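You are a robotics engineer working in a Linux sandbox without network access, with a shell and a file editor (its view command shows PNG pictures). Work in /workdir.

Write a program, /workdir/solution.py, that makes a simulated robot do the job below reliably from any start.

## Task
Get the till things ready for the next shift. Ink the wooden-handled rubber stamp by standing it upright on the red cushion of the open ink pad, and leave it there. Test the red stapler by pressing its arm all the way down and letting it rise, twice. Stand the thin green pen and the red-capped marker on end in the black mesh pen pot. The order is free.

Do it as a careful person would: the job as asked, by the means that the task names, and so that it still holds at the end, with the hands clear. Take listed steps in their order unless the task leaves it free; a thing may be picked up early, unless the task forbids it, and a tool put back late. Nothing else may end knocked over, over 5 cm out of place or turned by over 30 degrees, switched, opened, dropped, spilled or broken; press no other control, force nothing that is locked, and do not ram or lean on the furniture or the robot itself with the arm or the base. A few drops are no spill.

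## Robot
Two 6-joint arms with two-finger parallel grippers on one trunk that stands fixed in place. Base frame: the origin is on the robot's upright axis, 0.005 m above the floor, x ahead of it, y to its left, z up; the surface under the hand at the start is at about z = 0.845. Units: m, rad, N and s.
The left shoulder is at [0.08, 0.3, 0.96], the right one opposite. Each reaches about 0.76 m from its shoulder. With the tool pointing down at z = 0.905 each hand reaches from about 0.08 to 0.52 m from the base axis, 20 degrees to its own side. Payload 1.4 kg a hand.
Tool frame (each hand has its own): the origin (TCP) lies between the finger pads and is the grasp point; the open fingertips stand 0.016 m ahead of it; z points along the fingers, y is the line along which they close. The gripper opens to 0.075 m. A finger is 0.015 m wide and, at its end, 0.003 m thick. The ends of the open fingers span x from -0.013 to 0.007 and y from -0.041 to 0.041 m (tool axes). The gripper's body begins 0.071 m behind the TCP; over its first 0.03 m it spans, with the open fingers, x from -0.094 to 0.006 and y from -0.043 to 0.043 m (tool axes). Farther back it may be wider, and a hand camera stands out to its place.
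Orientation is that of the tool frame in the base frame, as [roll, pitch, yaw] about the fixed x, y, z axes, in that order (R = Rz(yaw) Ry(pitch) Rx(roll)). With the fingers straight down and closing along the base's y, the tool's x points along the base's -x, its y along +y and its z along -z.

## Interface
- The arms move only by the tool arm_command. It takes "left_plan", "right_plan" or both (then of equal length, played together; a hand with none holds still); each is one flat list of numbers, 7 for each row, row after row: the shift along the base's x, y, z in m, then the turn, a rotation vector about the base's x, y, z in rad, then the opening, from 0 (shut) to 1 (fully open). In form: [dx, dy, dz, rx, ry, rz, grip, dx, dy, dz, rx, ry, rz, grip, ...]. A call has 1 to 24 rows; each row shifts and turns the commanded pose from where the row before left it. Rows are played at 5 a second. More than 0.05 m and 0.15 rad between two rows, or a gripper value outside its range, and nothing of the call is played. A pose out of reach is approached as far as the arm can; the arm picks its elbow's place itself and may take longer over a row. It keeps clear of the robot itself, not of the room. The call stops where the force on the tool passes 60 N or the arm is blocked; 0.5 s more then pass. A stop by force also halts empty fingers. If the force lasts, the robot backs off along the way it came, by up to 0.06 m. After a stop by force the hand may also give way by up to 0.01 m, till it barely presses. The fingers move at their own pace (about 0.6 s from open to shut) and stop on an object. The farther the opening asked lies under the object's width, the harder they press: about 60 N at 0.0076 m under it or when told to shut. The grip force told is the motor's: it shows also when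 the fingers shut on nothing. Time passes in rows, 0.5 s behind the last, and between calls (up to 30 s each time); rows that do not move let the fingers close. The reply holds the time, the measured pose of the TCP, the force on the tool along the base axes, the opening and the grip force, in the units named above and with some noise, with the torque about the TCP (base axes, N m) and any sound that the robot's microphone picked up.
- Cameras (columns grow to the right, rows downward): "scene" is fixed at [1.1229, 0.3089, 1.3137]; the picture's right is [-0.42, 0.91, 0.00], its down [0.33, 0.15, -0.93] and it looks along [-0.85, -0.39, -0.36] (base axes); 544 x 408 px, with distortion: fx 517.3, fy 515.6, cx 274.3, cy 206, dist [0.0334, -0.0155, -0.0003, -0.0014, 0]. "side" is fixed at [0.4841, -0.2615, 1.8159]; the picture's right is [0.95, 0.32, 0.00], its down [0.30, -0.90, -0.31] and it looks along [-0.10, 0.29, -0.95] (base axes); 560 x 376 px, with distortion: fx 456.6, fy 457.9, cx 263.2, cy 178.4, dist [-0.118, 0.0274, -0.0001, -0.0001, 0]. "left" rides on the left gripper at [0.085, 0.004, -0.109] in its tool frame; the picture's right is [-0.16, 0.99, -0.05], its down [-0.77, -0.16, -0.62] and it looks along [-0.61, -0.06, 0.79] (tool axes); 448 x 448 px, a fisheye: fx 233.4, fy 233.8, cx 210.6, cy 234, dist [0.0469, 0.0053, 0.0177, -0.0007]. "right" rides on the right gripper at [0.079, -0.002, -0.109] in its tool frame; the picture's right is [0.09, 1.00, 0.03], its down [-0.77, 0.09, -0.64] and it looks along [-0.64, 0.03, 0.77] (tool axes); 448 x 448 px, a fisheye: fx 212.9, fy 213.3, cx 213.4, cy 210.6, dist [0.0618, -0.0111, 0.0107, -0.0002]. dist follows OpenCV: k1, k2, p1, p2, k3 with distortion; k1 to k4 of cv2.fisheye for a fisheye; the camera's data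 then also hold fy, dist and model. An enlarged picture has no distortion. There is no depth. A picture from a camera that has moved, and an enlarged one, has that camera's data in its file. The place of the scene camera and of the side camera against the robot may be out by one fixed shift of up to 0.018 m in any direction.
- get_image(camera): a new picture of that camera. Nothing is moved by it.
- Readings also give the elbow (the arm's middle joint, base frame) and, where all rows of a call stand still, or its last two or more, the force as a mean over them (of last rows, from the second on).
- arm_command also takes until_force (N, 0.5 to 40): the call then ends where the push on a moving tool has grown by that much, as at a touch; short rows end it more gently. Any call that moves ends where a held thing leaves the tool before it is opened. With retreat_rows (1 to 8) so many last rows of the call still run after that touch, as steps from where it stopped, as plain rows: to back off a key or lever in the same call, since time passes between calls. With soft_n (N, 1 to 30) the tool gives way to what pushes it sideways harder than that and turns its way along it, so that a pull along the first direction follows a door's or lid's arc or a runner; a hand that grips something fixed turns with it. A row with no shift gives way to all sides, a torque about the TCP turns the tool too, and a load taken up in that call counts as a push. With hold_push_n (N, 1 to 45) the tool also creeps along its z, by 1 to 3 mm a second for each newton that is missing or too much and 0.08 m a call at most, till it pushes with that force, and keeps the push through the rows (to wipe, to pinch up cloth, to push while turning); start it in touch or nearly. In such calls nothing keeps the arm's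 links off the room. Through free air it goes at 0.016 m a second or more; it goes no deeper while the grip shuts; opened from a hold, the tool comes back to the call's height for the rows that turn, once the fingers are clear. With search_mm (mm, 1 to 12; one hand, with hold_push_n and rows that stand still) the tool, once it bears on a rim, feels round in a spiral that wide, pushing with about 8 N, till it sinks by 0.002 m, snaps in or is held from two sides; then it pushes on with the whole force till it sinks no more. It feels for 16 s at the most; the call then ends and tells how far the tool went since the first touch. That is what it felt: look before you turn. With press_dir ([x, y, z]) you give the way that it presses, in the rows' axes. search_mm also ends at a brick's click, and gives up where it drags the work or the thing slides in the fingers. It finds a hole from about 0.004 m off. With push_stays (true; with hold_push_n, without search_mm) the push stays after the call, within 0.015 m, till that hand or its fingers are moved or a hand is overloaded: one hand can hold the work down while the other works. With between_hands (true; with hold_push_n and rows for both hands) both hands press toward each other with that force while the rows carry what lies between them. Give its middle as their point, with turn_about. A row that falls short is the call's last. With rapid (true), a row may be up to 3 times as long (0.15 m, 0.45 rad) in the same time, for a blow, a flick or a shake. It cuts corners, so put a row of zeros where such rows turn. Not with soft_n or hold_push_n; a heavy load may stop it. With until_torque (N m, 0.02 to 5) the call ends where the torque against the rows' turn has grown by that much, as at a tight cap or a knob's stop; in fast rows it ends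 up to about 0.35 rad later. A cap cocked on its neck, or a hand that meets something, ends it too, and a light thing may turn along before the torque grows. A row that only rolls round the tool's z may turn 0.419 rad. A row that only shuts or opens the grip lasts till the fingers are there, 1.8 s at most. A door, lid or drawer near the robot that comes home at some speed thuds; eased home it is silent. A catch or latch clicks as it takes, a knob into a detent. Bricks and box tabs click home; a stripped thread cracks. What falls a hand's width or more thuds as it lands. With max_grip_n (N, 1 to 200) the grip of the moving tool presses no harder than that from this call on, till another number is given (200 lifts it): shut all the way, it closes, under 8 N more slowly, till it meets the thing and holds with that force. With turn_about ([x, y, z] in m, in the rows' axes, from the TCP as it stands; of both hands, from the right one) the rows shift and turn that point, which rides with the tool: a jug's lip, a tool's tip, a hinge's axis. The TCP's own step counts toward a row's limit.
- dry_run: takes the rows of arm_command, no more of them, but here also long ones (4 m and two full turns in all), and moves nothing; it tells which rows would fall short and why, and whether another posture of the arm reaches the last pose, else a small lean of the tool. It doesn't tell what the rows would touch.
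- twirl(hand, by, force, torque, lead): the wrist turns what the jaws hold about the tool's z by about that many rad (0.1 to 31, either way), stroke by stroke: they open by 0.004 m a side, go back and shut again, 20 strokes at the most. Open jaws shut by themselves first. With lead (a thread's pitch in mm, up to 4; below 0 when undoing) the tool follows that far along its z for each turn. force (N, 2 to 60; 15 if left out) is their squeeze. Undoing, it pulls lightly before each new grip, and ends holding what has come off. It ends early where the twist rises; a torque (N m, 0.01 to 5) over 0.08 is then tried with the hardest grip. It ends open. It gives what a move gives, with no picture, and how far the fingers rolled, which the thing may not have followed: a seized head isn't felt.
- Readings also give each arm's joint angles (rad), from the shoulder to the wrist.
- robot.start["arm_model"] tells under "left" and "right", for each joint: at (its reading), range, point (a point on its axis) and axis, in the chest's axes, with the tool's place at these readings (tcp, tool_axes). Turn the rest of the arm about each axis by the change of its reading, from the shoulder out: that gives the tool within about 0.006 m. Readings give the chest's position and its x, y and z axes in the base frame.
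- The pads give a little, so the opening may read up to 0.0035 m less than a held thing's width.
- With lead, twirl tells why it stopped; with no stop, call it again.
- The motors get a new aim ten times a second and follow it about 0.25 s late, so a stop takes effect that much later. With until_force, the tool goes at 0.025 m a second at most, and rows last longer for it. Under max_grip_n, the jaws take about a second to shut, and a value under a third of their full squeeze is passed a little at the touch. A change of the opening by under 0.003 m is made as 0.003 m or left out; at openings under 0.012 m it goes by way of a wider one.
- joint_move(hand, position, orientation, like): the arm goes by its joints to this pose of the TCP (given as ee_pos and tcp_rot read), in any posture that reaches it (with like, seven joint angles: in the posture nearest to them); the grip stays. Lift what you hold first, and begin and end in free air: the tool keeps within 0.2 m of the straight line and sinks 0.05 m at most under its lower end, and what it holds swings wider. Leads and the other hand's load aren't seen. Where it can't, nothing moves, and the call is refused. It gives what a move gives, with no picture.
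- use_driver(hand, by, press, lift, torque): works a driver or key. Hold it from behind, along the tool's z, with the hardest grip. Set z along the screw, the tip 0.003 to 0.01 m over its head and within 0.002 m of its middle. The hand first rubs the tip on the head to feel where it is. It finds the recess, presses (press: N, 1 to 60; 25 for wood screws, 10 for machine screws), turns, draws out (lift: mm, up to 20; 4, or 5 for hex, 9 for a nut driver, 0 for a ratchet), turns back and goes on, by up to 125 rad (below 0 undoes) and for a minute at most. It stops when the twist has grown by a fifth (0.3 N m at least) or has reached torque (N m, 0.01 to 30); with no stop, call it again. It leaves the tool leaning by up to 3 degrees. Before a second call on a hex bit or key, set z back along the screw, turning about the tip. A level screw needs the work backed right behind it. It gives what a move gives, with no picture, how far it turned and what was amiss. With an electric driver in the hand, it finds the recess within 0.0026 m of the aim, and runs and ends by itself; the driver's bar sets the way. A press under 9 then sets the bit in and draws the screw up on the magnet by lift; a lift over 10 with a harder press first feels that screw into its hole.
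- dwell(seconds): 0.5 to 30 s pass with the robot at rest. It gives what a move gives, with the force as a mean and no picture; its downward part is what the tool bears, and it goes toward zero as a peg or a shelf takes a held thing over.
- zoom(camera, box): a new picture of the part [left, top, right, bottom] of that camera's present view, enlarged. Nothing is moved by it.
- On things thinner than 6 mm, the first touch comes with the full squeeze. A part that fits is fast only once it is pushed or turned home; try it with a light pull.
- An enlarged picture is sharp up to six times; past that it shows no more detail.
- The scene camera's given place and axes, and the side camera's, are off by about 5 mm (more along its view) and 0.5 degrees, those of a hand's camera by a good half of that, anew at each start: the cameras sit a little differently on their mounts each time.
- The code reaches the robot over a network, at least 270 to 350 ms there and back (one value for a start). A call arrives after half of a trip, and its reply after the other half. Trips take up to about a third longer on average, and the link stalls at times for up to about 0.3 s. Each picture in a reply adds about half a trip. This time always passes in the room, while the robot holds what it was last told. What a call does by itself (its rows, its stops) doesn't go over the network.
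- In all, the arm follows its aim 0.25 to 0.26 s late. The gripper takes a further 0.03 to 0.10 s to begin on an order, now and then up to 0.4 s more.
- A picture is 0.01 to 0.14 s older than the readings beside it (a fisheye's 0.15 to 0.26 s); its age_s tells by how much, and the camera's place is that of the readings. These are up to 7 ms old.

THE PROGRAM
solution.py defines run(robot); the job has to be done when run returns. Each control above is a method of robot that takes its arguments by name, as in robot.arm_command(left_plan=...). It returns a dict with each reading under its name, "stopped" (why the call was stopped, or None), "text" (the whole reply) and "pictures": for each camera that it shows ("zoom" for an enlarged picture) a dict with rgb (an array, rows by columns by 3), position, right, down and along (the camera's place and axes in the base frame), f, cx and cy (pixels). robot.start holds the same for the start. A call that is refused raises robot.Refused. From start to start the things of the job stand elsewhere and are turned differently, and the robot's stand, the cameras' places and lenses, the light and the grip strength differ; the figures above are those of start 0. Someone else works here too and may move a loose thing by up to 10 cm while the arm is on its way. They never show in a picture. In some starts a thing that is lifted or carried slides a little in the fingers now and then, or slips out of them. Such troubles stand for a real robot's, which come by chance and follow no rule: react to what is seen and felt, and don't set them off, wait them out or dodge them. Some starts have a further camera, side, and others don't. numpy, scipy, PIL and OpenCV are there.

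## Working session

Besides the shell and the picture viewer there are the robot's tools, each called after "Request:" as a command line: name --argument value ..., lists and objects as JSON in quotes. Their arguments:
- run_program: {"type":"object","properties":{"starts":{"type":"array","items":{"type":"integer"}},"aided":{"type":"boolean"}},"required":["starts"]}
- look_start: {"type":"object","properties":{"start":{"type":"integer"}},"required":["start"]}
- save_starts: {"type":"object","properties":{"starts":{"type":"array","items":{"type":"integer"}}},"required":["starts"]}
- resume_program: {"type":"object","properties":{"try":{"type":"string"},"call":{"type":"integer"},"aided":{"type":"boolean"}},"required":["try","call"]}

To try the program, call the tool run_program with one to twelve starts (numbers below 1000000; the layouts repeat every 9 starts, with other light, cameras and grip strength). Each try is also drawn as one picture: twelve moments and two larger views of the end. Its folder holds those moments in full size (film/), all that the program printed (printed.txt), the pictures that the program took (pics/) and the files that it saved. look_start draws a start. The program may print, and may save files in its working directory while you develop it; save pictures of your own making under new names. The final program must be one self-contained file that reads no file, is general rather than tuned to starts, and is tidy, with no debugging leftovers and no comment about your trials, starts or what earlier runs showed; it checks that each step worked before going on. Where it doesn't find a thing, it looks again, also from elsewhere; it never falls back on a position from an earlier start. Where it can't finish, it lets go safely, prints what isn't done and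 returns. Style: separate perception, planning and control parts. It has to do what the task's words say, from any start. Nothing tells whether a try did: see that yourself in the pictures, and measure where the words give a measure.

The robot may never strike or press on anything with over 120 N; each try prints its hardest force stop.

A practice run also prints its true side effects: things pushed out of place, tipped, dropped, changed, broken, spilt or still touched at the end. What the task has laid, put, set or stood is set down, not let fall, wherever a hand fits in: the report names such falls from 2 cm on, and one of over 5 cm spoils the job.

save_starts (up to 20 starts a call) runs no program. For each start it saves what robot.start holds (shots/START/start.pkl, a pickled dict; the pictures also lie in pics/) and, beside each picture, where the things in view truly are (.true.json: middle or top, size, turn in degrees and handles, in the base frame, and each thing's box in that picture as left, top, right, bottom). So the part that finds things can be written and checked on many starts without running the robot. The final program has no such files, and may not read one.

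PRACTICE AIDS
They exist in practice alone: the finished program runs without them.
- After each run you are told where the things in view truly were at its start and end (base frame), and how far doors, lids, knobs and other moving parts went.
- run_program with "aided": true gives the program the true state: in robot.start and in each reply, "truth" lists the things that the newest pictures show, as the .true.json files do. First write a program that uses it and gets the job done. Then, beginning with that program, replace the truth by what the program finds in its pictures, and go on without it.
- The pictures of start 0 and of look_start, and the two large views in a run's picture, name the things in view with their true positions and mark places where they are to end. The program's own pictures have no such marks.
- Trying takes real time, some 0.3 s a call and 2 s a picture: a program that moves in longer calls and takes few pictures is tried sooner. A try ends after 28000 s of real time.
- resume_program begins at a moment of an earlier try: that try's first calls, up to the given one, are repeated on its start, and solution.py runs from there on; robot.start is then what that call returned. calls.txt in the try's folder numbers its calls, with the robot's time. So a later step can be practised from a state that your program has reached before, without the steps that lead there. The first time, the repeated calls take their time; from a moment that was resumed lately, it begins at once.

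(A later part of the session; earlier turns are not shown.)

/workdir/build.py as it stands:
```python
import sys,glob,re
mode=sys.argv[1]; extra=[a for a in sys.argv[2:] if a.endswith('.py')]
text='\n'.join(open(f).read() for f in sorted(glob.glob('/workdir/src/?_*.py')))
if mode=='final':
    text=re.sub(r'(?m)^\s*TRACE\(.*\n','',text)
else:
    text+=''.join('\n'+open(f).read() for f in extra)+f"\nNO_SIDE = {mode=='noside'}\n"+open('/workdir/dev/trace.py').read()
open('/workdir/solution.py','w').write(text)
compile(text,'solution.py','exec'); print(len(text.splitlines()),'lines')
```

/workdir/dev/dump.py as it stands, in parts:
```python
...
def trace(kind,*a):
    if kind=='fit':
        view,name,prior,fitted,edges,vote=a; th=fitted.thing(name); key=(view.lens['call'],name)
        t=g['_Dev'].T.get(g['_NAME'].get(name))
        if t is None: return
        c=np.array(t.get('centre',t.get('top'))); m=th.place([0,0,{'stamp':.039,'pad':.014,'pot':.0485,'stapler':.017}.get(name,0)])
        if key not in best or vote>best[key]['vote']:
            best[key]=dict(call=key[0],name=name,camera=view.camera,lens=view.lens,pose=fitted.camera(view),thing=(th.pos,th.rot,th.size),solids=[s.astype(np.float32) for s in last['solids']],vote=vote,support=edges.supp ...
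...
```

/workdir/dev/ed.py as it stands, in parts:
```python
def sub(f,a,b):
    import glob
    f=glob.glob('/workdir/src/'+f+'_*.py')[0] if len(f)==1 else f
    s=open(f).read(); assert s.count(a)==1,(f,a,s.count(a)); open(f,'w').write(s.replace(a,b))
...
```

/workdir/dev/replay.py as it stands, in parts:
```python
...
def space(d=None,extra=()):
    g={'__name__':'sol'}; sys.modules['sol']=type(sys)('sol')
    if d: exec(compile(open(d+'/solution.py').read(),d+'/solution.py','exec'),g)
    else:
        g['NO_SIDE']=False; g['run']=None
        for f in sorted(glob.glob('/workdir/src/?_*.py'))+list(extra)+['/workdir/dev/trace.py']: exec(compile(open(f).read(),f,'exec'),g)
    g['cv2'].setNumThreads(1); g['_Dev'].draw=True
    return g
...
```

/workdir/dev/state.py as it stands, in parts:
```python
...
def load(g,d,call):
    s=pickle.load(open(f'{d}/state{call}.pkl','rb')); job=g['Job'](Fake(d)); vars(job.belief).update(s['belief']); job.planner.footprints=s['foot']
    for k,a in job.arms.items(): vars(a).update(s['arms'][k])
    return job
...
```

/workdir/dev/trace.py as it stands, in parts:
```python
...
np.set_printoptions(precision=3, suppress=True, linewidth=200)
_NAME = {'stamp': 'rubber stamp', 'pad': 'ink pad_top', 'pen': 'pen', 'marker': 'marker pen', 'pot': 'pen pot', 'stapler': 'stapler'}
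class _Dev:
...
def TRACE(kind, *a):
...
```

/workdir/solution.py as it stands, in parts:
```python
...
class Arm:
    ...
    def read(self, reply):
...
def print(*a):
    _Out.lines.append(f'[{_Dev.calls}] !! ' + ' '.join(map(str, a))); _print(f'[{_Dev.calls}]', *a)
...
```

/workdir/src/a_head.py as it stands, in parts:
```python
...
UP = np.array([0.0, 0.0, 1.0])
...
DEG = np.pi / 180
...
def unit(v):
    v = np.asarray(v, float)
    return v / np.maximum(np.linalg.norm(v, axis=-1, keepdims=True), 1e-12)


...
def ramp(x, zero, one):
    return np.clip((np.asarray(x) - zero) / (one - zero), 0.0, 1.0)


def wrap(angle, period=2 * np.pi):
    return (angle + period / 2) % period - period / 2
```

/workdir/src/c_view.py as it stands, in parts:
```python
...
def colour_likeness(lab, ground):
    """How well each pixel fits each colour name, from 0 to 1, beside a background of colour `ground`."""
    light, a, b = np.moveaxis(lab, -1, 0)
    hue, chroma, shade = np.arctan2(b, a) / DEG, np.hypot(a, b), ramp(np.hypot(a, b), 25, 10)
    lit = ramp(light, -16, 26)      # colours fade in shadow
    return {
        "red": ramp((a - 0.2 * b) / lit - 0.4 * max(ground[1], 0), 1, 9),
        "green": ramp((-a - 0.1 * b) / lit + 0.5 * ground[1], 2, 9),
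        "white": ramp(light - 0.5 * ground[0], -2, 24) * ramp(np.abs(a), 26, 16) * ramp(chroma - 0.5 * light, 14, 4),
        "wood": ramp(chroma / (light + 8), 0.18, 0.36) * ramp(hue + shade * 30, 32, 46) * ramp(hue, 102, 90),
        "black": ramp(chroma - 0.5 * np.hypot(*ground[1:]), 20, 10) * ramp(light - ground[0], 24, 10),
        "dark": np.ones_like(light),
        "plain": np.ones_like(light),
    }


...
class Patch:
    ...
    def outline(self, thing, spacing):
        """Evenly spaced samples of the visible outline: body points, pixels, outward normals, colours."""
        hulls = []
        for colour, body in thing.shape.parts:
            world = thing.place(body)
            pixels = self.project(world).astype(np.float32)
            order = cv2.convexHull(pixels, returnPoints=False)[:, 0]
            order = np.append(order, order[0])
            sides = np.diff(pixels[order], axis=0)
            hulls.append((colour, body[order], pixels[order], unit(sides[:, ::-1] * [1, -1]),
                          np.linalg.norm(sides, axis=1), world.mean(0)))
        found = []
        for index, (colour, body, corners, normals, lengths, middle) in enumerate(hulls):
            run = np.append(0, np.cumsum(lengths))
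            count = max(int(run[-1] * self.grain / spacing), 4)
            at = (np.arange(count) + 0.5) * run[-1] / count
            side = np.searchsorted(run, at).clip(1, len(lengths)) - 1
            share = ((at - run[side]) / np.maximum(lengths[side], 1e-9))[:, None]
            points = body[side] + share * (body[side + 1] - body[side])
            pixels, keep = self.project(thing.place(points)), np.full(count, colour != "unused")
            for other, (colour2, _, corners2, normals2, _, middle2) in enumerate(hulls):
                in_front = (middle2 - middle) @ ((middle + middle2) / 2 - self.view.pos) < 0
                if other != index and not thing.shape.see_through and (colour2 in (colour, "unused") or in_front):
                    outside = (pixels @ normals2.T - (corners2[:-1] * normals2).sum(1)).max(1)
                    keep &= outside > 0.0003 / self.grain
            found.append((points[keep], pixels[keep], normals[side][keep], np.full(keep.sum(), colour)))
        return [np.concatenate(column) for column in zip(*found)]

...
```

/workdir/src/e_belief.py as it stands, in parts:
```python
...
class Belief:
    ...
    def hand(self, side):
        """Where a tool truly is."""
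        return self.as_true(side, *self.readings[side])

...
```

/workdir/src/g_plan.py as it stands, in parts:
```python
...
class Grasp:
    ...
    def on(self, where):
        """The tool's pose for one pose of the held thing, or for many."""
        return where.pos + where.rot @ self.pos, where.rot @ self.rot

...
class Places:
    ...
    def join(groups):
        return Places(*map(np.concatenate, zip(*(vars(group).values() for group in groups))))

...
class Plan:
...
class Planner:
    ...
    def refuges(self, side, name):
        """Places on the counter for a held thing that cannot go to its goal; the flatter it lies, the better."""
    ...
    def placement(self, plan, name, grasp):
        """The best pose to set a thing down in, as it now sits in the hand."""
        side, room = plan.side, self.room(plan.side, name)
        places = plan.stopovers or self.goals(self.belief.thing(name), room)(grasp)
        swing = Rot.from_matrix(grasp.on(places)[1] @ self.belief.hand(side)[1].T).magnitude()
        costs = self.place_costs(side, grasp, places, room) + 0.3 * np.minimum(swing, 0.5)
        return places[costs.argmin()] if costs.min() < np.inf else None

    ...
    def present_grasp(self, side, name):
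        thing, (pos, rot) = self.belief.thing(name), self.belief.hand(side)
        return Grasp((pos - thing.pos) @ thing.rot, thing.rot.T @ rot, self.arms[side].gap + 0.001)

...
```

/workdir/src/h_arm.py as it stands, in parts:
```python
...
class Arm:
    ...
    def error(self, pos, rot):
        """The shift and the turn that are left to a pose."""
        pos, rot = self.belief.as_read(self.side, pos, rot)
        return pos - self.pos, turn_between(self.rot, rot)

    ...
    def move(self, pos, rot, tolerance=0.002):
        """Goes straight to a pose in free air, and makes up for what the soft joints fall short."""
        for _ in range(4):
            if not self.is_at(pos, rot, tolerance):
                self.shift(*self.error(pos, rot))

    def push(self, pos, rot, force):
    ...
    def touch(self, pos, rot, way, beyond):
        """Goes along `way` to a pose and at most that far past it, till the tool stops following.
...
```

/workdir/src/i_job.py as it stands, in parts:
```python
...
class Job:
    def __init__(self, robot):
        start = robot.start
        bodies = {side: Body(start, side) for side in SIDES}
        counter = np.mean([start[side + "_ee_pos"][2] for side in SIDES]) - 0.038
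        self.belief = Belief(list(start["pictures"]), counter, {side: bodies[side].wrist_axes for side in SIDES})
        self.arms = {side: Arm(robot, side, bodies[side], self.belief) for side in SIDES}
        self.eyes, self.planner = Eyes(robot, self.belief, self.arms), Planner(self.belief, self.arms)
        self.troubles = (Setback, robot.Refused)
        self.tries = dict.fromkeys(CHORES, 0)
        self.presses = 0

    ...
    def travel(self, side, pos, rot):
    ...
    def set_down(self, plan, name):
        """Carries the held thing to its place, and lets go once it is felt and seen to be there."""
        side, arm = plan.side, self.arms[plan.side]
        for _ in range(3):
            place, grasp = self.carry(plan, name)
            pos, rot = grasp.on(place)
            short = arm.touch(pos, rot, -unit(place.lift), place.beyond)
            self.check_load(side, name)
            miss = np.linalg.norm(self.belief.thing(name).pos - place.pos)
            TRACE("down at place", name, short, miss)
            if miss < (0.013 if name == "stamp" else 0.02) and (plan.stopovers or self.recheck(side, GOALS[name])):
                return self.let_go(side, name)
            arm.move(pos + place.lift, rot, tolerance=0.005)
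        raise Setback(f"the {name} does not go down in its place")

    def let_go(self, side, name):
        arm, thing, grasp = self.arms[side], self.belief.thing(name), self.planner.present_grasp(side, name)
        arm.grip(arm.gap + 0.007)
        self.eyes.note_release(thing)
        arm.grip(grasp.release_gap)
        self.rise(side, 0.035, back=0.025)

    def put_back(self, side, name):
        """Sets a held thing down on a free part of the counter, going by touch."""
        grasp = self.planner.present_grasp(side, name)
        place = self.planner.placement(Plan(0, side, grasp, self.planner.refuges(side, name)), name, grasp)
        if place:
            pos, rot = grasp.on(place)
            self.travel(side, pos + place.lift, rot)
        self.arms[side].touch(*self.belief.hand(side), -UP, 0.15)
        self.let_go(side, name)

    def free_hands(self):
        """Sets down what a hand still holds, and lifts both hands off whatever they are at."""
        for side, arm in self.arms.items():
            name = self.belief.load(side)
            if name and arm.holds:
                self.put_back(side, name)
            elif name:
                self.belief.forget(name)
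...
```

```bash
cd /workdir && python build.py final && awk 'length>120 {print FILENAME": "FNR": "length": "$0}' solution.py; python -m pyflakes solution.py 2>&1 | head; python - <<'E'
import ast,re,collections
src=open('/workdir/solution.py').read()
t=ast.parse(src)
names=set()
for n in ast.walk(t):
    if isinstance(n,(ast.FunctionDef,ast.ClassDef)): names.add(n.name)
    if isinstance(n,ast.Name) and isinstance(n.ctx,ast.Store): names.add(n.id)
    if isinstance(n,ast.Attribute) and isinstance(n.ctx,ast.Store): names.add(n.attr)
for n in sorted(names):
    if len(re.findall(r'\b'+re.escape(n)+r'\b',src))<2: print('once',n)
# unused locals / args
for f in ast.walk(t):
    if isinstance(f,ast.FunctionDef):
        st={n.id for n in ast.walk(f) if isinstance(n,ast.Name) and isinstance(n.ctx,ast.Store)}|{a.arg for a in f.args.args}
        ld={n.id for n in ast.walk(f) if isinstance(n,ast.Name) and isinstance(n.ctx,ast.Load)}
        u=st-ld-{'_','self'}
        if u: print(f.name,u)
E
cat dev/ed.py; cat dev/brief.sh
```

```text
1889 lines
solution.py: 1691: 121:         """Tracks a resting thing from a hand's view, and searches for it if it is gone.  Tells if its place is known."""
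python3.13: No module named pyflakes
once __getitem__
once wrap
outline {'corners'}
set_down {'short'}
def sub(f,a,b):
    import glob
    f=glob.glob('/workdir/src/'+f+'_*.py')[0] if len(f)==1 else f
    s=open(f).read(); assert s.count(a)==1,(f,a,s.count(a)); open(f,'w').write(s.replace(a,b))
def between(f,a,b,new):
    import glob
    f=glob.glob('/workdir/src/'+f+'_*.py')[0] if len(f)==1 else f
    s=open(f).read(); assert s.count(a)==1,(f,a,s.count(a)); i=s.index(a); j=s.index(b,i+1) if b else len(s); open(f,'w').write(s[:i]+new+s[j:])
#!/bin/bash
for d in "$@"; do echo "== $d"; grep -v "  fit\|guess\|confirm\|path\|step\|press \|recheck [a-z]* 0.00\|load [a-z]* True\|in pot\|\] grasp" $d/trace.txt | cut -c1-150; done
```

```bash
cd /workdir/dev && cat > p.py <<'E'
from ed import *
sub('a','''

def wrap(angle, period=2 * np.pi):
    return (angle + period / 2) % period - period / 2
''','')
sub('/workdir/dev/trace.py','_NAME = {','def wrap(angle, period=2 * np.pi): return (angle + period / 2) % period - period / 2\n_NAME = {')
sub('c','for index, (colour, body, corners, normals, lengths, middle) in enumerate(hulls):','for index, (colour, body, _, normals, lengths, middle) in enumerate(hulls):')
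sub('c','''    hue, chroma, shade = np.arctan2(b, a) / DEG, np.hypot(a, b), ramp(np.hypot(a, b), 25, 10)
    lit = ramp(light, -16, 26)      # colours fade in shadow
''','''    hue, chroma = np.arctan2(b, a) / DEG, np.hypot(a, b)
    lit, shade = ramp(light, -16, 26), ramp(chroma, 25, 10)     # colours fade in shadow
''')
sub('i','''"""Tracks a resting thing from a hand's view, and searches for it if it is gone.  Tells if its place is known."""''','''"""Tracks a resting thing from a hand's view, or searches for it.  Tells whether its place is known."""''')
sub('i','''            short = arm.touch(pos, rot, -unit(place.lift), place.beyond)
''','''            arm.touch(pos, rot, -unit(place.lift), place.beyond)
''')
sub('i','TRACE("down at place", name, short, miss)','TRACE("down at place", name, arm.error(pos, rot)[0], miss)')
sub('i','''    def put_back(self, side, name):
        """Sets a held thing down on a free part of the counter, going by touch."""
        grasp = self.planner.present_grasp(side, name)
        place = self.planner.placement(Plan(0, side, grasp, self.planner.refuges(side, name)), name, grasp)
        if place:
            pos, rot = grasp.on(place)
            self.travel(side, pos + place.lift, rot)
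        self.arms[side].touch(*self.belief.hand(side), -UP, 0.15)
        self.let_go(side, name)

    def free_hands(self):
        """Sets down what a hand still holds, and lifts both hands off whatever they are at."""
        for side, arm in self.arms.items():
            name = self.belief.load(side)
            if name and arm.holds:
                self.put_back(side, name)
''','''    def seek_refuge(self, side, name):
        """Takes a held thing to just over a free part of the counter, if the arm has such a pose."""
        grasp = self.planner.present_grasp(side, name)
        place = self.planner.placement(Plan(0, side, grasp, self.planner.refuges(side, name)), name, grasp)
        if place:
            pos, rot = grasp.on(place)
            self.travel(side, pos + place.lift, rot)

    def free_hands(self, on_the_spot):
        """Sets down what a hand still holds, going by touch, and lifts both hands off whatever they are at."""
        for side, arm in self.arms.items():
            name = self.belief.load(side)
            if name and arm.holds:
                if not on_the_spot:
                    self.seek_refuge(side, name)
                arm.touch(*self.belief.hand(side), -UP, 0.15)
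                self.let_go(side, name)
''')
sub('i','''        for _ in range(4):
            try:
                self.free_hands()
''','''        for failures in range(4):
            try:
                self.free_hands(on_the_spot=failures > 1)
''')
E
python p.py && cd .. && tail -c 300 src/h_arm.py | cat -A | tail -3; for f in src/?_*.py; do echo $f; head -2 $f | cat -A | cut -c1-30; tail -2 $f | cat -A | cut -c1-30; done
```

```text
                self.push(start - depths[step] * UP, rot, -step * PRESS_STEP * UP)$
            self.push(start + 0.016 * UP, rot, 0 * UP)$
            self.move(*self.belief.as_true(self.side, start + 0.014 * UP, rot), tolerance=0.004)$
src/a_head.py
"""Gets the till things ready:
$
    return np.clip((np.asarray
$
src/b_shapes.py
$
# ============================
        return np.linalg.norm(
$
src/c_view.py
$
# ============================
    lit: float = 0.0        # 
$
src/d_search.py
$
# ============================
    return [thing for score, t
$
src/e_belief.py
$
# ============================
    return belief, edges$
$
src/f_eyes.py
$
# ============================
        """The thing now rests
        self.belief.put(settle
src/g_plan.py
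$
# ============================
$
        return rate$
src/h_arm.py
$
# ============================
            self.push(start + 
            self.move(*self.be
src/i_job.py
$
# ============================
def run(robot):$
    Job(robot).run()$
```

```bash
cd /workdir/dev && cat > p.py <<'E'
from ed import *
sub('/workdir/build.py',"text='\\n'.join(open(f).read() for f in sorted(glob.glob('/workdir/src/?_*.py')))","text='\\n\\n\\n'.join(open(f).read().strip('\\n') for f in sorted(glob.glob('/workdir/src/?_*.py')))+'\\n'")
sub('i','self.troubles = (Setback, robot.Refused)','self.troubles = (Setback, robot.Refused, ValueError, cv2.error)     # the last two: degenerate geometry')
E
python p.py && cd .. && python build.py dev
```

```text
1971 lines
```

Request:
run_program --starts '[100,101,102,103,104,105,106,107,108]'

```text
start 100: the program ran to its end; ended at 714 s after 476 calls; force stops 0; side effects: none; picture: runs/025_start100/film.png
truly, at the start (base frame, m): rubber stamp middle [0.652, 0.029, 0.893], turned -93.0 degrees; ink pad top [0.572, 0.156, 0.868], turned -70.0 degrees; pen middle [0.52, -0.081, 0.859], turned -97.0 degrees; pen pot middle [0.681, -0.198, 0.904], turned -97.0 degrees; stapler arm middle [0.455, 0.0, 0.896], turned to -0.0 degrees (shut 0.0, open 9.0); marker pen middle [0.501, -0.207, 0.863], turned 24.0 degrees; front blue clip middle [0.507, -0.502, 0.909], turned to 160.0 degrees (shut 0.0, open 160.0); ink pad middle [0.606, 0.168, 0.862], turned -70.0 degrees; stapled receipt bundle middle [0.633, -0.466, 0.869], turned -107.0 degrees; stapler middle [0.454, -0.002, 0.87], turned 65.0 degrees; clear plastic box middle [0.615, -0.53, 0.895], turned -104.0 degrees; back blue clip middle [0.723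, -0.558, 0.909], turned to 160.0 degrees (shut 0.0, open 160.0); place mat middle [0.727, 0.596, 0.855], its own corners [[0.547, 0.805, 0.856], [0.606, 0.366, 0.857], [0.901, 0.394, 0.856], [0.842, 0.832, 0.858]], 100% lying open
truly, at the end (base frame, m): rubber stamp middle [0.578, 0.156, 0.907], turned -69.0 degrees; ink pad top [0.572, 0.156, 0.868], turned -70.0 degrees; pen middle [0.682, -0.19, 0.92], turned 44.0 degrees; pen pot middle [0.681, -0.197, 0.904], turned -97.0 degrees; stapler arm middle [0.455, 0.0, 0.896], turned to -0.0 degrees (shut 0.0, open 9.0); marker pen middle [0.694, -0.211, 0.928], turned -28.0 degrees; front blue clip middle [0.507, -0.502, 0.909], turned to 160.0 degrees (shut 0.0, open 160.0); ink pad middle [0.606, 0.168, 0.862], turned -70.0 degrees; stapled receipt bundle middle [0.633, -0.466, 0.869], turned -107.0 degrees; clear plastic box middle [0.615, -0.53, 0.895], turned -104.0 degrees; stapler middle [0.454, -0.002, 0.87], turned 65.0 degrees
truly, parts that move: stapler arm turns from 0 (shut) to 9 (open) degrees: -0 at the start, -0 to 9 on the way, -0 at the end; front blue clip turns from 0 (shut) to 160 (open) degrees: 160 at the start, 160 to 160 on the way, 160 at the end; back blue clip turns from 0 (shut) to 160 (open) degrees: 160 at the start, 160 to 160 on the way, 160 at the end; printer feed button slides from 0 (shut) to 3 (open) mm: -0 at the start, -0 to -0 on the way, -0 at the end; left bar cupboard door turns from 0 (shut) to 108 (open) degrees: 0 at the start, 0 to 0 on the way, 0 at the end
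[159] Setback in standing the pen in the pot: the pen is no longer where it was
[476] All done.
[476] cpu 177 calls 476 robot time 714.0

start 101: the program ran to its end; ended at 687 s after 473 calls; force stops 0; side effects: none; picture: runs/025_start101/film.png
truly, at the start (base frame, m): rubber stamp middle [0.653, 0.047, 0.879], turned -83.0 degrees; ink pad top [0.556, 0.188, 0.854], turned -79.0 degrees; pen middle [0.53, -0.048, 0.845], turned -88.0 degrees; pen pot middle [0.671, -0.162, 0.889], turned -70.0 degrees; stapler arm middle [0.456, 0.092, 0.883], turned to -0.0 degrees (shut 0.0, open 9.0); marker pen middle [0.514, -0.182, 0.849], turned 12.0 degrees; front blue clip middle [0.453, -0.479, 0.895], turned to 160.0 degrees (shut 0.0, open 160.0); ink pad middle [0.591, 0.195, 0.848], turned -79.0 degrees; stapler middle [0.455, 0.092, 0.857], turned -8.0 degrees; stapled receipt bundle middle [0.584, -0.467, 0.856], turned -119.0 degrees; clear plastic box middle [0.554, -0.527, 0.881], turned -116.0 degrees; back blue clip middle [0.655, -0.575, 0.895], turned to 160.0 degrees (shut 0.0, open 160.0)
truly, at the end (base frame, m): rubber stamp middle [0.562, 0.189, 0.894], turned -79.0 degrees; ink pad top [0.556, 0.188, 0.855], turned -79.0 degrees; pen middle [0.664, -0.159, 0.902], turned -174.0 degrees; pen pot middle [0.671, -0.162, 0.889], turned -70.0 degrees; stapler arm middle [0.456, 0.092, 0.883], turned to -0.0 degrees (shut 0.0, open 9.0); marker pen middle [0.676, -0.182, 0.911], turned 43.0 degrees; front blue clip middle [0.453, -0.479, 0.895], turned to 160.0 degrees (shut 0.0, open 160.0); stapled receipt bundle middle [0.584, -0.467, 0.856], turned -119.0 degrees; ink pad middle [0.591, 0.195, 0.849], turned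 -79.0 degrees; clear plastic box middle [0.554, -0.527, 0.881], turned -116.0 degrees; stapler middle [0.455, 0.092, 0.857], turned -8.0 degrees; back blue clip middle [0.655, -0.575, 0.895], turned to 160.0 degrees (shut 0.0, open 160.0)
truly, parts that move: stapler arm turns from 0 (shut) to 9 (open) degrees: -0 at the start, -0 to 9 on the way, -0 at the end; front blue clip turns from 0 (shut) to 160 (open) degrees: 160 at the start, 160 to 160 on the way, 160 at the end; back blue clip turns from 0 (shut) to 160 (open) degrees: 160 at the start, 160 to 160 on the way, 160 at the end; printer feed button slides from 0 (shut) to 3 (open) mm: -0 at the start, -0 to -0 on the way, -0 at the end; left bar cupboard door turns from 0 (shut) to 108 (open) degrees: 0 at the start, 0 to 0 on the way, 0 at the end
[165] Setback in standing the pen in the pot: the pen is no longer where it was
[473] All done.
[473] cpu 175 calls 473 robot time 686.7

start 102: the program ran to its end; ended at 550 s after 366 calls; force stops 0; side effects: none; picture: runs/025_start102/film.png
truly, at the start (base frame, m): rubber stamp middle [0.643, 0.101, 0.88], turned -75.0 degrees; ink pad top [0.608, 0.235, 0.855], turned -106.0 degrees; pen middle [0.517, -0.031, 0.846], turned -89.0 degrees; pen pot middle [0.662, -0.148, 0.888], turned -101.0 degrees; stapler arm middle [0.484, 0.075, 0.885], turned to -0.0 degrees (shut 0.0, open 9.0); marker pen middle [0.527, -0.142, 0.85], turned -17.0 degrees; stapled receipt bundle middle [0.506, -0.436, 0.857], turned -73.0 degrees; clear plastic box middle [0.529, -0.499, 0.882], turned -70.0 degrees; front blue clip middle [0.424, -0.538, 0.896], turned to 160.0 degrees (shut 0.0, open 160.0); ink pad middle [0.643, 0.225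, 0.849], turned -106.0 degrees; stapler middle [0.483, 0.074, 0.859], turned 18.0 degrees; back blue clip middle [0.634, -0.461, 0.896], turned to 160.0 degrees (shut 0.0, open 160.0); binder clip middle [0.761, 0.059, 0.849], turned -61.0 degrees
truly, at the end (base frame, m): rubber stamp middle [0.611, 0.236, 0.894], turned -107.0 degrees; ink pad top [0.608, 0.235, 0.855], turned -106.0 degrees; pen middle [0.684, -0.15, 0.91], turned 10.0 degrees; pen pot middle [0.662, -0.148, 0.888], turned -101.0 degrees; stapler arm middle [0.484, 0.075, 0.885], turned to -0.0 degrees (shut 0.0, open 9.0); marker pen middle [0.665, -0.152, 0.903], turned 136.0 degrees; stapled receipt bundle middle [0.506, -0.436, 0.857], turned -73.0 degrees; front blue clip middle [0.424, -0.538, 0.896], turned to 160.0 degrees (shut 0.0, open 160.0); clear plastic box middle [0.529, -0.499, 0.882], turned -70.0 degrees; back blue clip middle [0.634, -0.461, 0.896], turned to 160.0 degrees (shut 0.0, open 160.0); ink pad middle [0.643, 0.225, 0.849], turned -106.0 degrees; stapler middle [0.483, 0.075, 0.859], turned 18.0 degrees
truly, parts that move: stapler arm turns from 0 (shut) to 9 (open) degrees: -0 at the start, -0 to 9 on the way, -0 at the end; front blue clip turns from 0 (shut) to 160 (open) degrees: 160 at the start, 160 to 160 on the way, 160 at the end; back blue clip turns from 0 (shut) to 160 (open) degrees: 160 at the start, 160 to 160 on the way, 160 at the end; printer feed button slides from 0 (shut) to 3 (open) mm: -0 at the start, -0 to -0 on the way, -0 at the end; left bar cupboard door turns from 0 (shut) to 108 (open) degrees: 0 at the start, 0 to 0 on the way, 0 at the end
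[366] All done.
[366] cpu 151 calls 366 robot time 550.1

start 103: the program ran to its end; ended at 575 s after 379 calls; force stops 0; side effects: none; picture: runs/025_start103/film.png
truly, at the start (base frame, m): rubber stamp middle [0.594, -0.117, 0.889], turned -110.0 degrees; ink pad top [0.529, 0.058, 0.864], turned -81.0 degrees; pen middle [0.445, -0.161, 0.855], turned -85.0 degrees; pen pot middle [0.595, -0.313, 0.9], turned -86.0 degrees; stapler arm middle [0.463, -0.038, 0.888], turned to -0.0 degrees (shut 0.0, open 9.0); marker pen middle [0.424, -0.303, 0.859], turned 5.0 degrees; stapler middle [0.461, -0.038, 0.865], turned -22.0 degrees; ink pad middle [0.565, 0.063, 0.858], turned -81.0 degrees; stapled receipt bundle middle [0.443, -0.6, 0.865], turned -129.0 degrees; front blue clip middle [0.312, -0.589, 0.905], turned to 160.0 degrees (shut 0.0, open 160.0); clear plastic box middle [0.403, -0.654, 0.891], turned -126.0 degrees; voucher card middle [0.734, -0.197, 0.85], turned -109.0 degrees; back blue clip middle [0.494, -0.719, 0.905], turned to 160.0 degrees (shut 0.0, open 160.0); place mat middle [0.804, 0.44, 0.851], its own corners [[0.67, 0.681, 0.852], [0.637, 0.24, 0.852], [0.932, 0.206, 0.852], [0.965, 0.647, 0.854]], 100% lying open; binder clip middle [0.804, -0.113, 0.858], turned -110.0 degrees
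truly, at the end (base frame, m): rubber stamp middle [0.535, 0.064, 0.903], turned -82.0 degrees; ink pad top [0.529, 0.058, 0.864], turned -81.0 degrees; pen middle [0.617, -0.312, 0.923], turned 7.0 degrees; pen pot middle [0.595, -0.313, 0.9], turned -86.0 degrees; stapler arm middle [0.463, -0.038, 0.888], turned to -0.0 degrees (shut 0.0, open 9.0); marker pen middle [0.6, -0.335, 0.923], turned 9.0 degrees; front blue clip middle [0.312, -0.589, 0.905], turned to 160.0 degrees (shut 0.0, open 160.0); stapled receipt bundle middle [0.443, -0.6, 0.865], turned -129.0 degrees; stapler middle [0.462, -0.038, 0.865], turned -22.0 degrees; ink pad middle [0.565, 0.063, 0.858], turned -81.0 degrees; clear plastic box middle [0.403, -0.654, 0.891], turned -126.0 degrees; voucher card middle [0.734, -0.197, 0.85], turned -109.0 degrees
truly, parts that move: stapler arm turns from 0 (shut) to 9 (open) degrees: -0 at the start, -0 to 9 on the way, -0 at the end; front blue clip turns from 0 (shut) to 160 (open) degrees: 160 at the start, 160 to 160 on the way, 160 at the end; back blue clip turns from 0 (shut) to 160 (open) degrees: 160 at the start, 160 to 160 on the way, 160 at the end; printer feed button slides from 0 (shut) to 3 (open) mm: -0 at the start, -0 to -0 on the way, -0 at the end; left bar cupboard door turns from 0 (shut) to 108 (open) degrees: 0 at the start, 0 to 0 on the way, 0 at the end
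[379] All done.
[379] cpu 157 calls 379 robot time 574.6

start 104: the program ran to its end; ended at 455 s after 300 calls; force stops 0; side effects: none; picture: runs/025_start104/film.png
truly, at the start (base frame, m): rubber stamp middle [0.545, 0.019, 0.888], turned -92.0 degrees; ink pad top [0.512, 0.196, 0.863], turned -91.0 degrees; pen middle [0.421, -0.075, 0.854], turned -104.0 degrees; pen pot middle [0.577, -0.184, 0.9], turned -102.0 degrees; stapler arm middle [0.41, 0.113, 0.888], turned to -0.0 degrees (shut 0.0, open 9.0); marker pen middle [0.42, -0.181, 0.858], turned 1.0 degrees; front blue clip middle [0.385, -0.416, 0.904], turned to 160.0 degrees (shut 0.0, open 160.0); ink pad middle [0.548, 0.195, 0.857], turned -91.0 degrees; stapled receipt bundle middle [0.503, -0.474, 0.864], turned -150.0 degrees; stapler middle [0.409, 0.114, 0.864], turned -44.0 degrees; clear plastic box middle [0.446, -0.51, 0.89], turned -147.0 degrees; voucher card middle [0.681, -0.148, 0.849], turned -54.0 degrees; back blue clip middle [0.507, -0.604, 0.904], turned to 160.0 degrees (shut 0.0, open 160.0); binder clip middle [0.731, 0.042, 0.858], turned -65.0 degrees; place mat middle [0.709, 0.582, 0.851], its own corners [[0.551, 0.807, 0.851], [0.566, 0.365, 0.852], [0.862, 0.363, 0.851], [0.847, 0.805, 0.853]], 100% lying open
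truly, at the end (base frame, m): rubber stamp middle [0.513, 0.196, 0.902], turned -92.0 degrees; ink pad top [0.512, 0.196, 0.863], turned -91.0 degrees; pen middle [0.583, -0.188, 0.913], turned 176.0 degrees; pen pot middle [0.577, -0.184, 0.9], turned -102.0 degrees; stapler arm middle [0.41, 0.113, 0.888], turned to -0.0 degrees (shut 0.0, open 9.0); marker pen middle [0.561, -0.176, 0.921], turned 18.0 degrees; front blue clip middle [0.385, -0.416, 0.904], turned to 160.0 degrees (shut 0.0, open 160.0); clear plastic box middle [0.446, -0.51, 0.89], turned -147.0 degrees; stapled receipt bundle middle [0.503, -0.474, 0.864], turned -150.0 degrees; ink pad middle [0.548, 0.195, 0.857], turned -91.0 degrees; stapler middle [0.409, 0.114, 0.864], turned -44.0 degrees; back blue clip middle [0.507, -0.604, 0.904], turned to 160.0 degrees (shut 0.0, open 160.0); voucher card middle [0.681, -0.148, 0.849], turned -54.0 degrees
truly, parts that move: stapler arm turns from 0 (shut) to 9 (open) degrees: -0 at the start, -0 to 9 on the way, -0 at the end; front blue clip turns from 0 (shut) to 160 (open) degrees: 160 at the start, 160 to 160 on the way, 160 at the end; back blue clip turns from 0 (shut) to 160 (open) degrees: 160 at the start, 160 to 160 on the way, 160 at the end; printer feed button slides from 0 (shut) to 3 (open) mm: -0 at the start, -0 to -0 on the way, -0 at the end
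[300] All done.
[300] cpu 129 calls 300 robot time 454.6

start 105: the program ran to its end; ended at 660 s after 436 calls; force stops 0; side effects: none; picture: runs/025_start105/film.png
truly, at the start (base frame, m): rubber stamp middle [0.677, 0.038, 0.882], turned -76.0 degrees; ink pad top [0.577, 0.198, 0.857], turned -105.0 degrees; pen middle [0.51, -0.029, 0.848], turned -106.0 degrees; pen pot middle [0.673, -0.171, 0.894], turned -80.0 degrees; stapler arm middle [0.504, 0.09, 0.886], turned to -0.0 degrees (shut 0.0, open 9.0); marker pen middle [0.515, -0.161, 0.852], turned 4.0 degrees; stapled receipt bundle middle [0.532, -0.454, 0.858], turned -91.0 degrees; front blue clip middle [0.422, -0.525, 0.898], turned to 160.0 degrees (shut 0.0, open 160.0); ink pad middle [0.612, 0.189, 0.851], turned -105.0 degrees; stapler middle [0.502, 0.09, 0.86], turned -1.0 degrees; clear plastic box middle [0.534, -0.521, 0.884], turned -88.0 degrees; back blue clip middle [0.645, -0.516, 0.898], turned to 160.0 degrees (shut 0.0, open 160.0)
truly, at the end (base frame, m): rubber stamp middle [0.577, 0.201, 0.896], turned -105.0 degrees; ink pad top [0.577, 0.198, 0.857], turned -105.0 degrees; pen middle [0.681, -0.167, 0.908], turned 7.0 degrees; pen pot middle [0.675, -0.17, 0.894], turned -80.0 degrees; stapler arm middle [0.504, 0.09, 0.886], turned to -0.0 degrees (shut 0.0, open 9.0); marker pen middle [0.687, -0.184, 0.917], turned -4.0 degrees; front blue clip middle [0.422, -0.525, 0.898], turned to 160.0 degrees (shut 0.0, open 160.0); stapled receipt bundle middle [0.532, -0.454, 0.858], turned -91.0 degrees; clear plastic box middle [0.534, -0.521, 0.884], turned -88.0 degrees; ink pad middle [0.612, 0.189, 0.851], turned -105.0 degrees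; stapler middle [0.502, 0.09, 0.86], turned -1.0 degrees; back blue clip middle [0.645, -0.516, 0.898], turned to 160.0 degrees (shut 0.0, open 160.0)
truly, parts that move: stapler arm turns from 0 (shut) to 9 (open) degrees: -0 at the start, -0 to 9 on the way, -0 at the end; front blue clip turns from 0 (shut) to 160 (open) degrees: 160 at the start, 160 to 160 on the way, 160 at the end; back blue clip turns from 0 (shut) to 160 (open) degrees: 160 at the start, 160 to 160 on the way, 160 at the end; printer feed button slides from 0 (shut) to 3 (open) mm: -0 at the start, -0 to -0 on the way, -0 at the end; left bar cupboard door turns from 0 (shut) to 108 (open) degrees: 0 at the start, 0 to 0 on the way, 0 at the end
[436] All done.
[436] cpu 171 calls 436 robot time 659.6

start 106: the program ran to its end; ended at 574 s after 368 calls; force stops 0; side effects: none; picture: runs/025_start106/film.png
truly, at the start (base frame, m): rubber stamp middle [0.665, 0.028, 0.899], turned -105.0 degrees; ink pad top [0.569, 0.185, 0.874], turned -72.0 degrees; pen middle [0.519, -0.059, 0.865], turned -92.0 degrees; pen pot middle [0.665, -0.194, 0.908], turned -81.0 degrees; stapler arm middle [0.473, 0.056, 0.9], turned to -0.0 degrees (shut 0.0, open 9.0); marker pen middle [0.526, -0.182, 0.869], turned -5.0 degrees; ink pad middle [0.604, 0.196, 0.868], turned -72.0 degrees; stapler middle [0.472, 0.055, 0.875], turned 62.0 degrees; front blue clip middle [0.524, -0.507, 0.915], turned to 160.0 degrees (shut 0.0, open 160.0); stapled receipt bundle middle [0.652, -0.479, 0.875], turned -112.0 degrees; clear plastic box middle [0.629, -0.543, 0.901], turned -109.0 degrees; back blue clip middle [0.735, -0.579, 0.915], turned to 160.0 degrees (shut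 0.0, open 160.0)
truly, at the end (base frame, m): rubber stamp middle [0.57, 0.185, 0.913], turned -71.0 degrees; ink pad top [0.569, 0.185, 0.874], turned -72.0 degrees; pen middle [0.688, -0.194, 0.93], turned 9.0 degrees; pen pot middle [0.667, -0.194, 0.908], turned -81.0 degrees; stapler arm middle [0.473, 0.056, 0.9], turned to -0.0 degrees (shut 0.0, open 9.0); marker pen middle [0.662, -0.175, 0.93], turned -98.0 degrees; front blue clip middle [0.524, -0.507, 0.915], turned to 160.0 degrees (shut 0.0, open 160.0); ink pad middle [0.604, 0.196, 0.868], turned -72.0 degrees; stapler middle [0.472, 0.055, 0.875], turned 62.0 degrees; stapled receipt bundle middle [0.652, -0.479, 0.875], turned -112.0 degrees; clear plastic box middle [0.629, -0.543, 0.901], turned -109.0 degrees
truly, parts that move: stapler arm turns from 0 (shut) to 9 (open) degrees: -0 at the start, -0 to 9 on the way, -0 at the end; front blue clip turns from 0 (shut) to 160 (open) degrees: 160 at the start, 160 to 160 on the way, 160 at the end; back blue clip turns from 0 (shut) to 160 (open) degrees: 160 at the start, 160 to 160 on the way, 160 at the end; printer feed button slides from 0 (shut) to 3 (open) mm: -0 at the start, -0 to -0 on the way, -0 at the end; left bar cupboard door turns from 0 (shut) to 108 (open) degrees: 0 at the start, 0 to 0 on the way, 0 at the end
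[368] All done.
[368] cpu 145 calls 368 robot time 573.8

start 107: the program ran to its end; ended at 782 s after 516 calls; force stops 0; side effects: none; picture: runs/025_start107/film.png
truly, at the start (base frame, m): rubber stamp middle [0.596, -0.013, 0.887], turned -101.0 degrees; ink pad top [0.551, 0.132, 0.862], turned -78.0 degrees; pen middle [0.449, -0.062, 0.853], turned -106.0 degrees; pen pot middle [0.586, -0.205, 0.899], turned -100.0 degrees; stapler arm middle [0.41, 0.058, 0.887], turned to -0.0 degrees (shut 0.0, open 9.0); marker pen middle [0.442, -0.191, 0.858], turned 1.0 degrees; stapled receipt bundle middle [0.418, -0.497, 0.864], turned -54.0 degrees; stapler middle [0.409, 0.057, 0.864], turned 37.0 degrees; back blue clip middle [0.547, -0.48, 0.903], turned to 160.0 degrees (shut 0.0, open 160.0); ink pad middle [0.586, 0.139, 0.856], turned -78.0 degrees; clear plastic box middle [0.46, -0.55, 0.889], turned -51.0 degrees; front blue clip middle [0.372, -0.62, 0.903], turned to 160.0 degrees (shut 0.0, open 160.0); voucher card middle [0.72, -0.17, 0.849], turned -80.0 degrees
truly, at the end (base frame, m): rubber stamp middle [0.556, 0.139, 0.901], turned -77.0 degrees; ink pad top [0.551, 0.132, 0.862], turned -78.0 degrees; pen middle [0.589, -0.212, 0.913], turned 149.0 degrees; pen pot middle [0.586, -0.205, 0.899], turned -100.0 degrees; stapler arm middle [0.41, 0.058, 0.887], turned to -0.0 degrees (shut 0.0, open 9.0); marker pen middle [0.596, -0.191, 0.923], turned -1.0 degrees; stapled receipt bundle middle [0.418, -0.497, 0.864], turned -54.0 degrees; back blue clip middle [0.547, -0.48, 0.903], turned to 160.0 degrees (shut 0.0, open 160.0); clear plastic box middle [0.46, -0.55, 0.889], turned -51.0 degrees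; stapler middle [0.409, 0.057, 0.864], turned 37.0 degrees; front blue clip middle [0.372, -0.62, 0.903], turned to 160.0 degrees (shut 0.0, open 160.0); ink pad middle [0.586, 0.139, 0.856], turned -78.0 degrees; voucher card middle [0.72, -0.17, 0.849], turned -80.0 degrees
truly, parts that move: stapler arm turns from 0 (shut) to 9 (open) degrees: -0 at the start, -0 to 9 on the way, -0 at the end; back blue clip turns from 0 (shut) to 160 (open) degrees: 160 at the start, 160 to 160 on the way, 160 at the end; front blue clip turns from 0 (shut) to 160 (open) degrees: 160 at the start, 160 to 160 on the way, 160 at the end; printer feed button slides from 0 (shut) to 3 (open) mm: -0 at the start, -0 to -0 on the way, -0 at the end; left bar cupboard door turns from 0 (shut) to 108 (open) degrees: 0 at the start, 0 to 0 on the way, 0 at the end
[220] Setback in standing the pen in the pot: the pen is no longer where it was
[266] Setback in standing the pen in the pot: stopped in row 6 (right hand): the held thing left the tool; the commanded pose is now the measured one
[516] All done.
[516] cpu 212 calls 516 robot time 782.2

start 108: the program ran to its end; ended at 620 s after 401 calls; force stops 0; side effects: none; picture: runs/025_start108/film.png
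truly, at the start (base frame, m): rubber stamp middle [0.62, 0.058, 0.884], turned -76.0 degrees; ink pad top [0.53, 0.216, 0.859], turned -105.0 degrees; pen middle [0.455, -0.028, 0.85], turned -82.0 degrees; pen pot middle [0.613, -0.167, 0.894], turned -99.0 degrees; stapler arm middle [0.42, 0.125, 0.889], turned to -0.0 degrees (shut 0.0, open 9.0); marker pen middle [0.447, -0.15, 0.854], turned -22.0 degrees; front blue clip middle [0.378, -0.41, 0.9], turned to 160.0 degrees (shut 0.0, open 160.0); ink pad middle [0.565, 0.207, 0.853], turned -105.0 degrees; stapler middle [0.419, 0.125, 0.862], turned -21.0 degrees; stapled receipt bundle middle [0.505, -0.442, 0.86], turned -138.0 degrees; clear plastic box middle [0.457, -0.489, 0.886], turned -135.0 degrees; back blue clip middle [0.536, -0.568, 0.9], turned to 160.0 degrees (shut 0.0, open 160.0); binder clip middle [0.735, 0.024, 0.86], turned -10.0 degrees
truly, at the end (base frame, m): rubber stamp middle [0.534, 0.218, 0.898], turned -104.0 degrees; ink pad top [0.531, 0.216, 0.859], turned -105.0 degrees; pen middle [0.62, -0.169, 0.906], turned -9.0 degrees; pen pot middle [0.614, -0.167, 0.894], turned -99.0 degrees; stapler arm middle [0.421, 0.125, 0.889], turned to -0.0 degrees (shut 0.0, open 9.0); marker pen middle [0.623, -0.148, 0.916], turned -31.0 degrees; front blue clip middle [0.378, -0.41, 0.9], turned to 160.0 degrees (shut 0.0, open 160.0); clear plastic box middle [0.457, -0.489, 0.886], turned -135.0 degrees; stapled receipt bundle middle [0.505, -0.442, 0.86], turned -138.0 degrees; ink pad middle [0.566, 0.207, 0.853], turned -105.0 degrees; stapler middle [0.419, 0.125, 0.862], turned -21.0 degrees; back blue clip middle [0.536, -0.568, 0.9], turned to 160.0 degrees (shut 0.0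, open 160.0)
truly, parts that move: stapler arm turns from 0 (shut) to 9 (open) degrees: -0 at the start, -0 to 9 on the way, -0 at the end; front blue clip turns from 0 (shut) to 160 (open) degrees: 160 at the start, 160 to 160 on the way, 160 at the end; back blue clip turns from 0 (shut) to 160 (open) degrees: 160 at the start, 160 to 160 on the way, 160 at the end; printer feed button slides from 0 (shut) to 3 (open) mm: -0 at the start, -0 to -0 on the way, -0 at the end; left bar cupboard door turns from 0 (shut) to 108 (open) degrees: 0 at the start, 0 to 0 on the way, 0 at the end
[152] Setback in standing the pen in the pot: the pen is no longer where it was
[401] All done.
[401] cpu 170 calls 401 robot time 620.3
```

View /workdir/runs/025_start107/film.png

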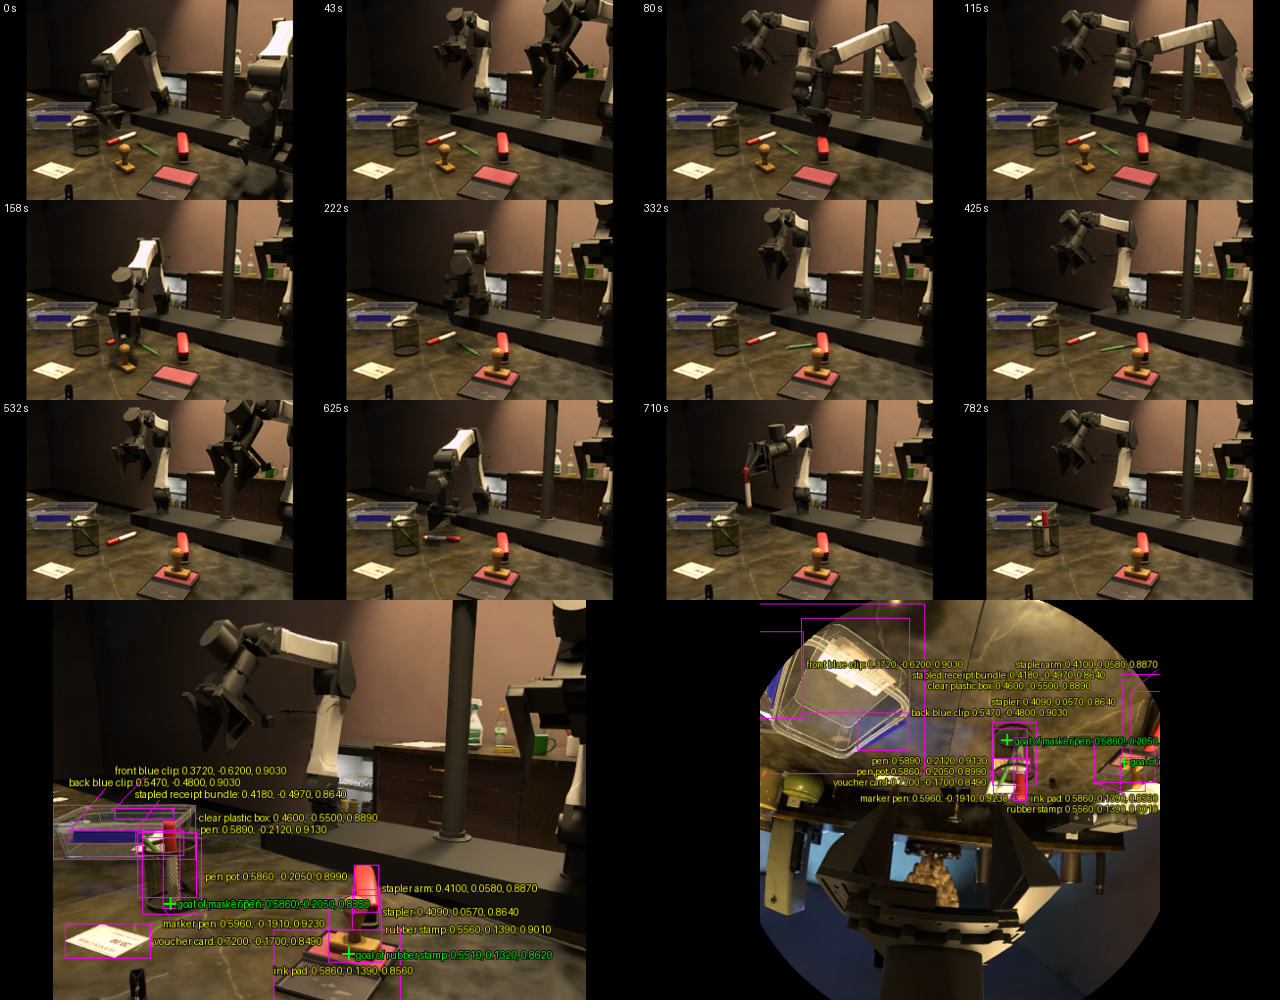

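```bash
cd /workdir && ls runs/025_start107 runs/025_start107/film; dev/brief.sh runs/025_start107; for d in runs/025_*; do echo $d $(grep -c thud $d/trace.txt) $(ls $d/pics | grep -c side); done
```

```text
runs/025_start107:
calls.txt
film
film.png
log.pkl
pics
printed.txt
solution.py
trace.txt

runs/025_start107/film:
00_0s.png
01_43s.png
02_80s.png
03_115s.png
04_158s.png
05_222s.png
06_332s.png
07_425s.png
08_532s.png
09_625s.png
10_710s.png
11_782s.png
== runs/025_start107
[24 t53] plan stapler 0.01 left [-0.05   0.001  0.068] 0.01 None
[38 t72] stapler touched 0.0038
[58 t96] stapler touched 0.0034
[84 t135] plan stamp 0.0032 right [-0.002  0.002  0.056] 0.0 None
[99 t152] down at grasp stamp 0.0006
[103 t158] gripped stamp 0.03
[133 t184] down at place stamp [-0.004 -0.006 -0.001] 0.0098
[149 t212] plan pen 1.996 right [0.035 0.    0.011] 0.0069 stopover
[169 t243] down at grasp pen -0.0024
[173 t248] gripped pen 0.009
[196 t275] load pen False 0.009 [0.035 0.    0.011]
[196 t275] down at place pen [-0.001 -0.001  0.002] 0.0023
[210 t305] plan pen 0.4266 right [0.049 0.    0.01 ] 0.1111 None
[220 t321] recheck pen 0.0623
[220] !! Setback in standing the pen in the pot: the pen is no longer where it was
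[231 t347] plan pen 1.2123 right [-0.047  0.002  0.011] 0.7121 None
[251 t373] down at grasp pen -0.0004
[260 t383] gripped pen 0.0103
[266] stopped: stopped in row 6 (right hand): the held thing left the tool; the commanded pose is now the measured one
[266] !! Setback in standing the pen in the pot: stopped in row 6 (right hand): the held thing left the tool; the commanded pose is now the measured o
[281 t425] plan pen 1.7694 right [-0.045  0.002  0.011] 0.6843 None
[301 t456] down at grasp pen -0.0017
[310 t467] gripped pen 0.0123
[353 t513] down at place pen [ 0.003  0.002 -0.001] 0.0035
[371 t552] plan marker 3.2086 right [-0.034  0.     0.007] 0.0069 stopover
[392 t584] down at grasp marker -0.0035
[396 t589] gripped marker 0.0165
[420 t617] down at place marker [-0.    -0.     0.002] 0.0017
[436 t654] plan marker 1.6592 right [0.048 0.    0.006] 0.0278 None
[457 t690] down at grasp marker -0.0039
[461 t695] gripped marker 0.02
[497 t739] down at place marker [-0.002  0.003  0.001] 0.0042
[516] !! All done.
[516] !! cpu 212 calls 516 robot time 782.2
runs/025_start100 0 20
runs/025_start101 0 20
runs/025_start102 0 14
runs/025_start103 0 14
runs/025_start104 0 12
runs/025_start105 0 16
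runs/025_start106 0 14
runs/025_start107 0 20
runs/025_start108 0 16
```

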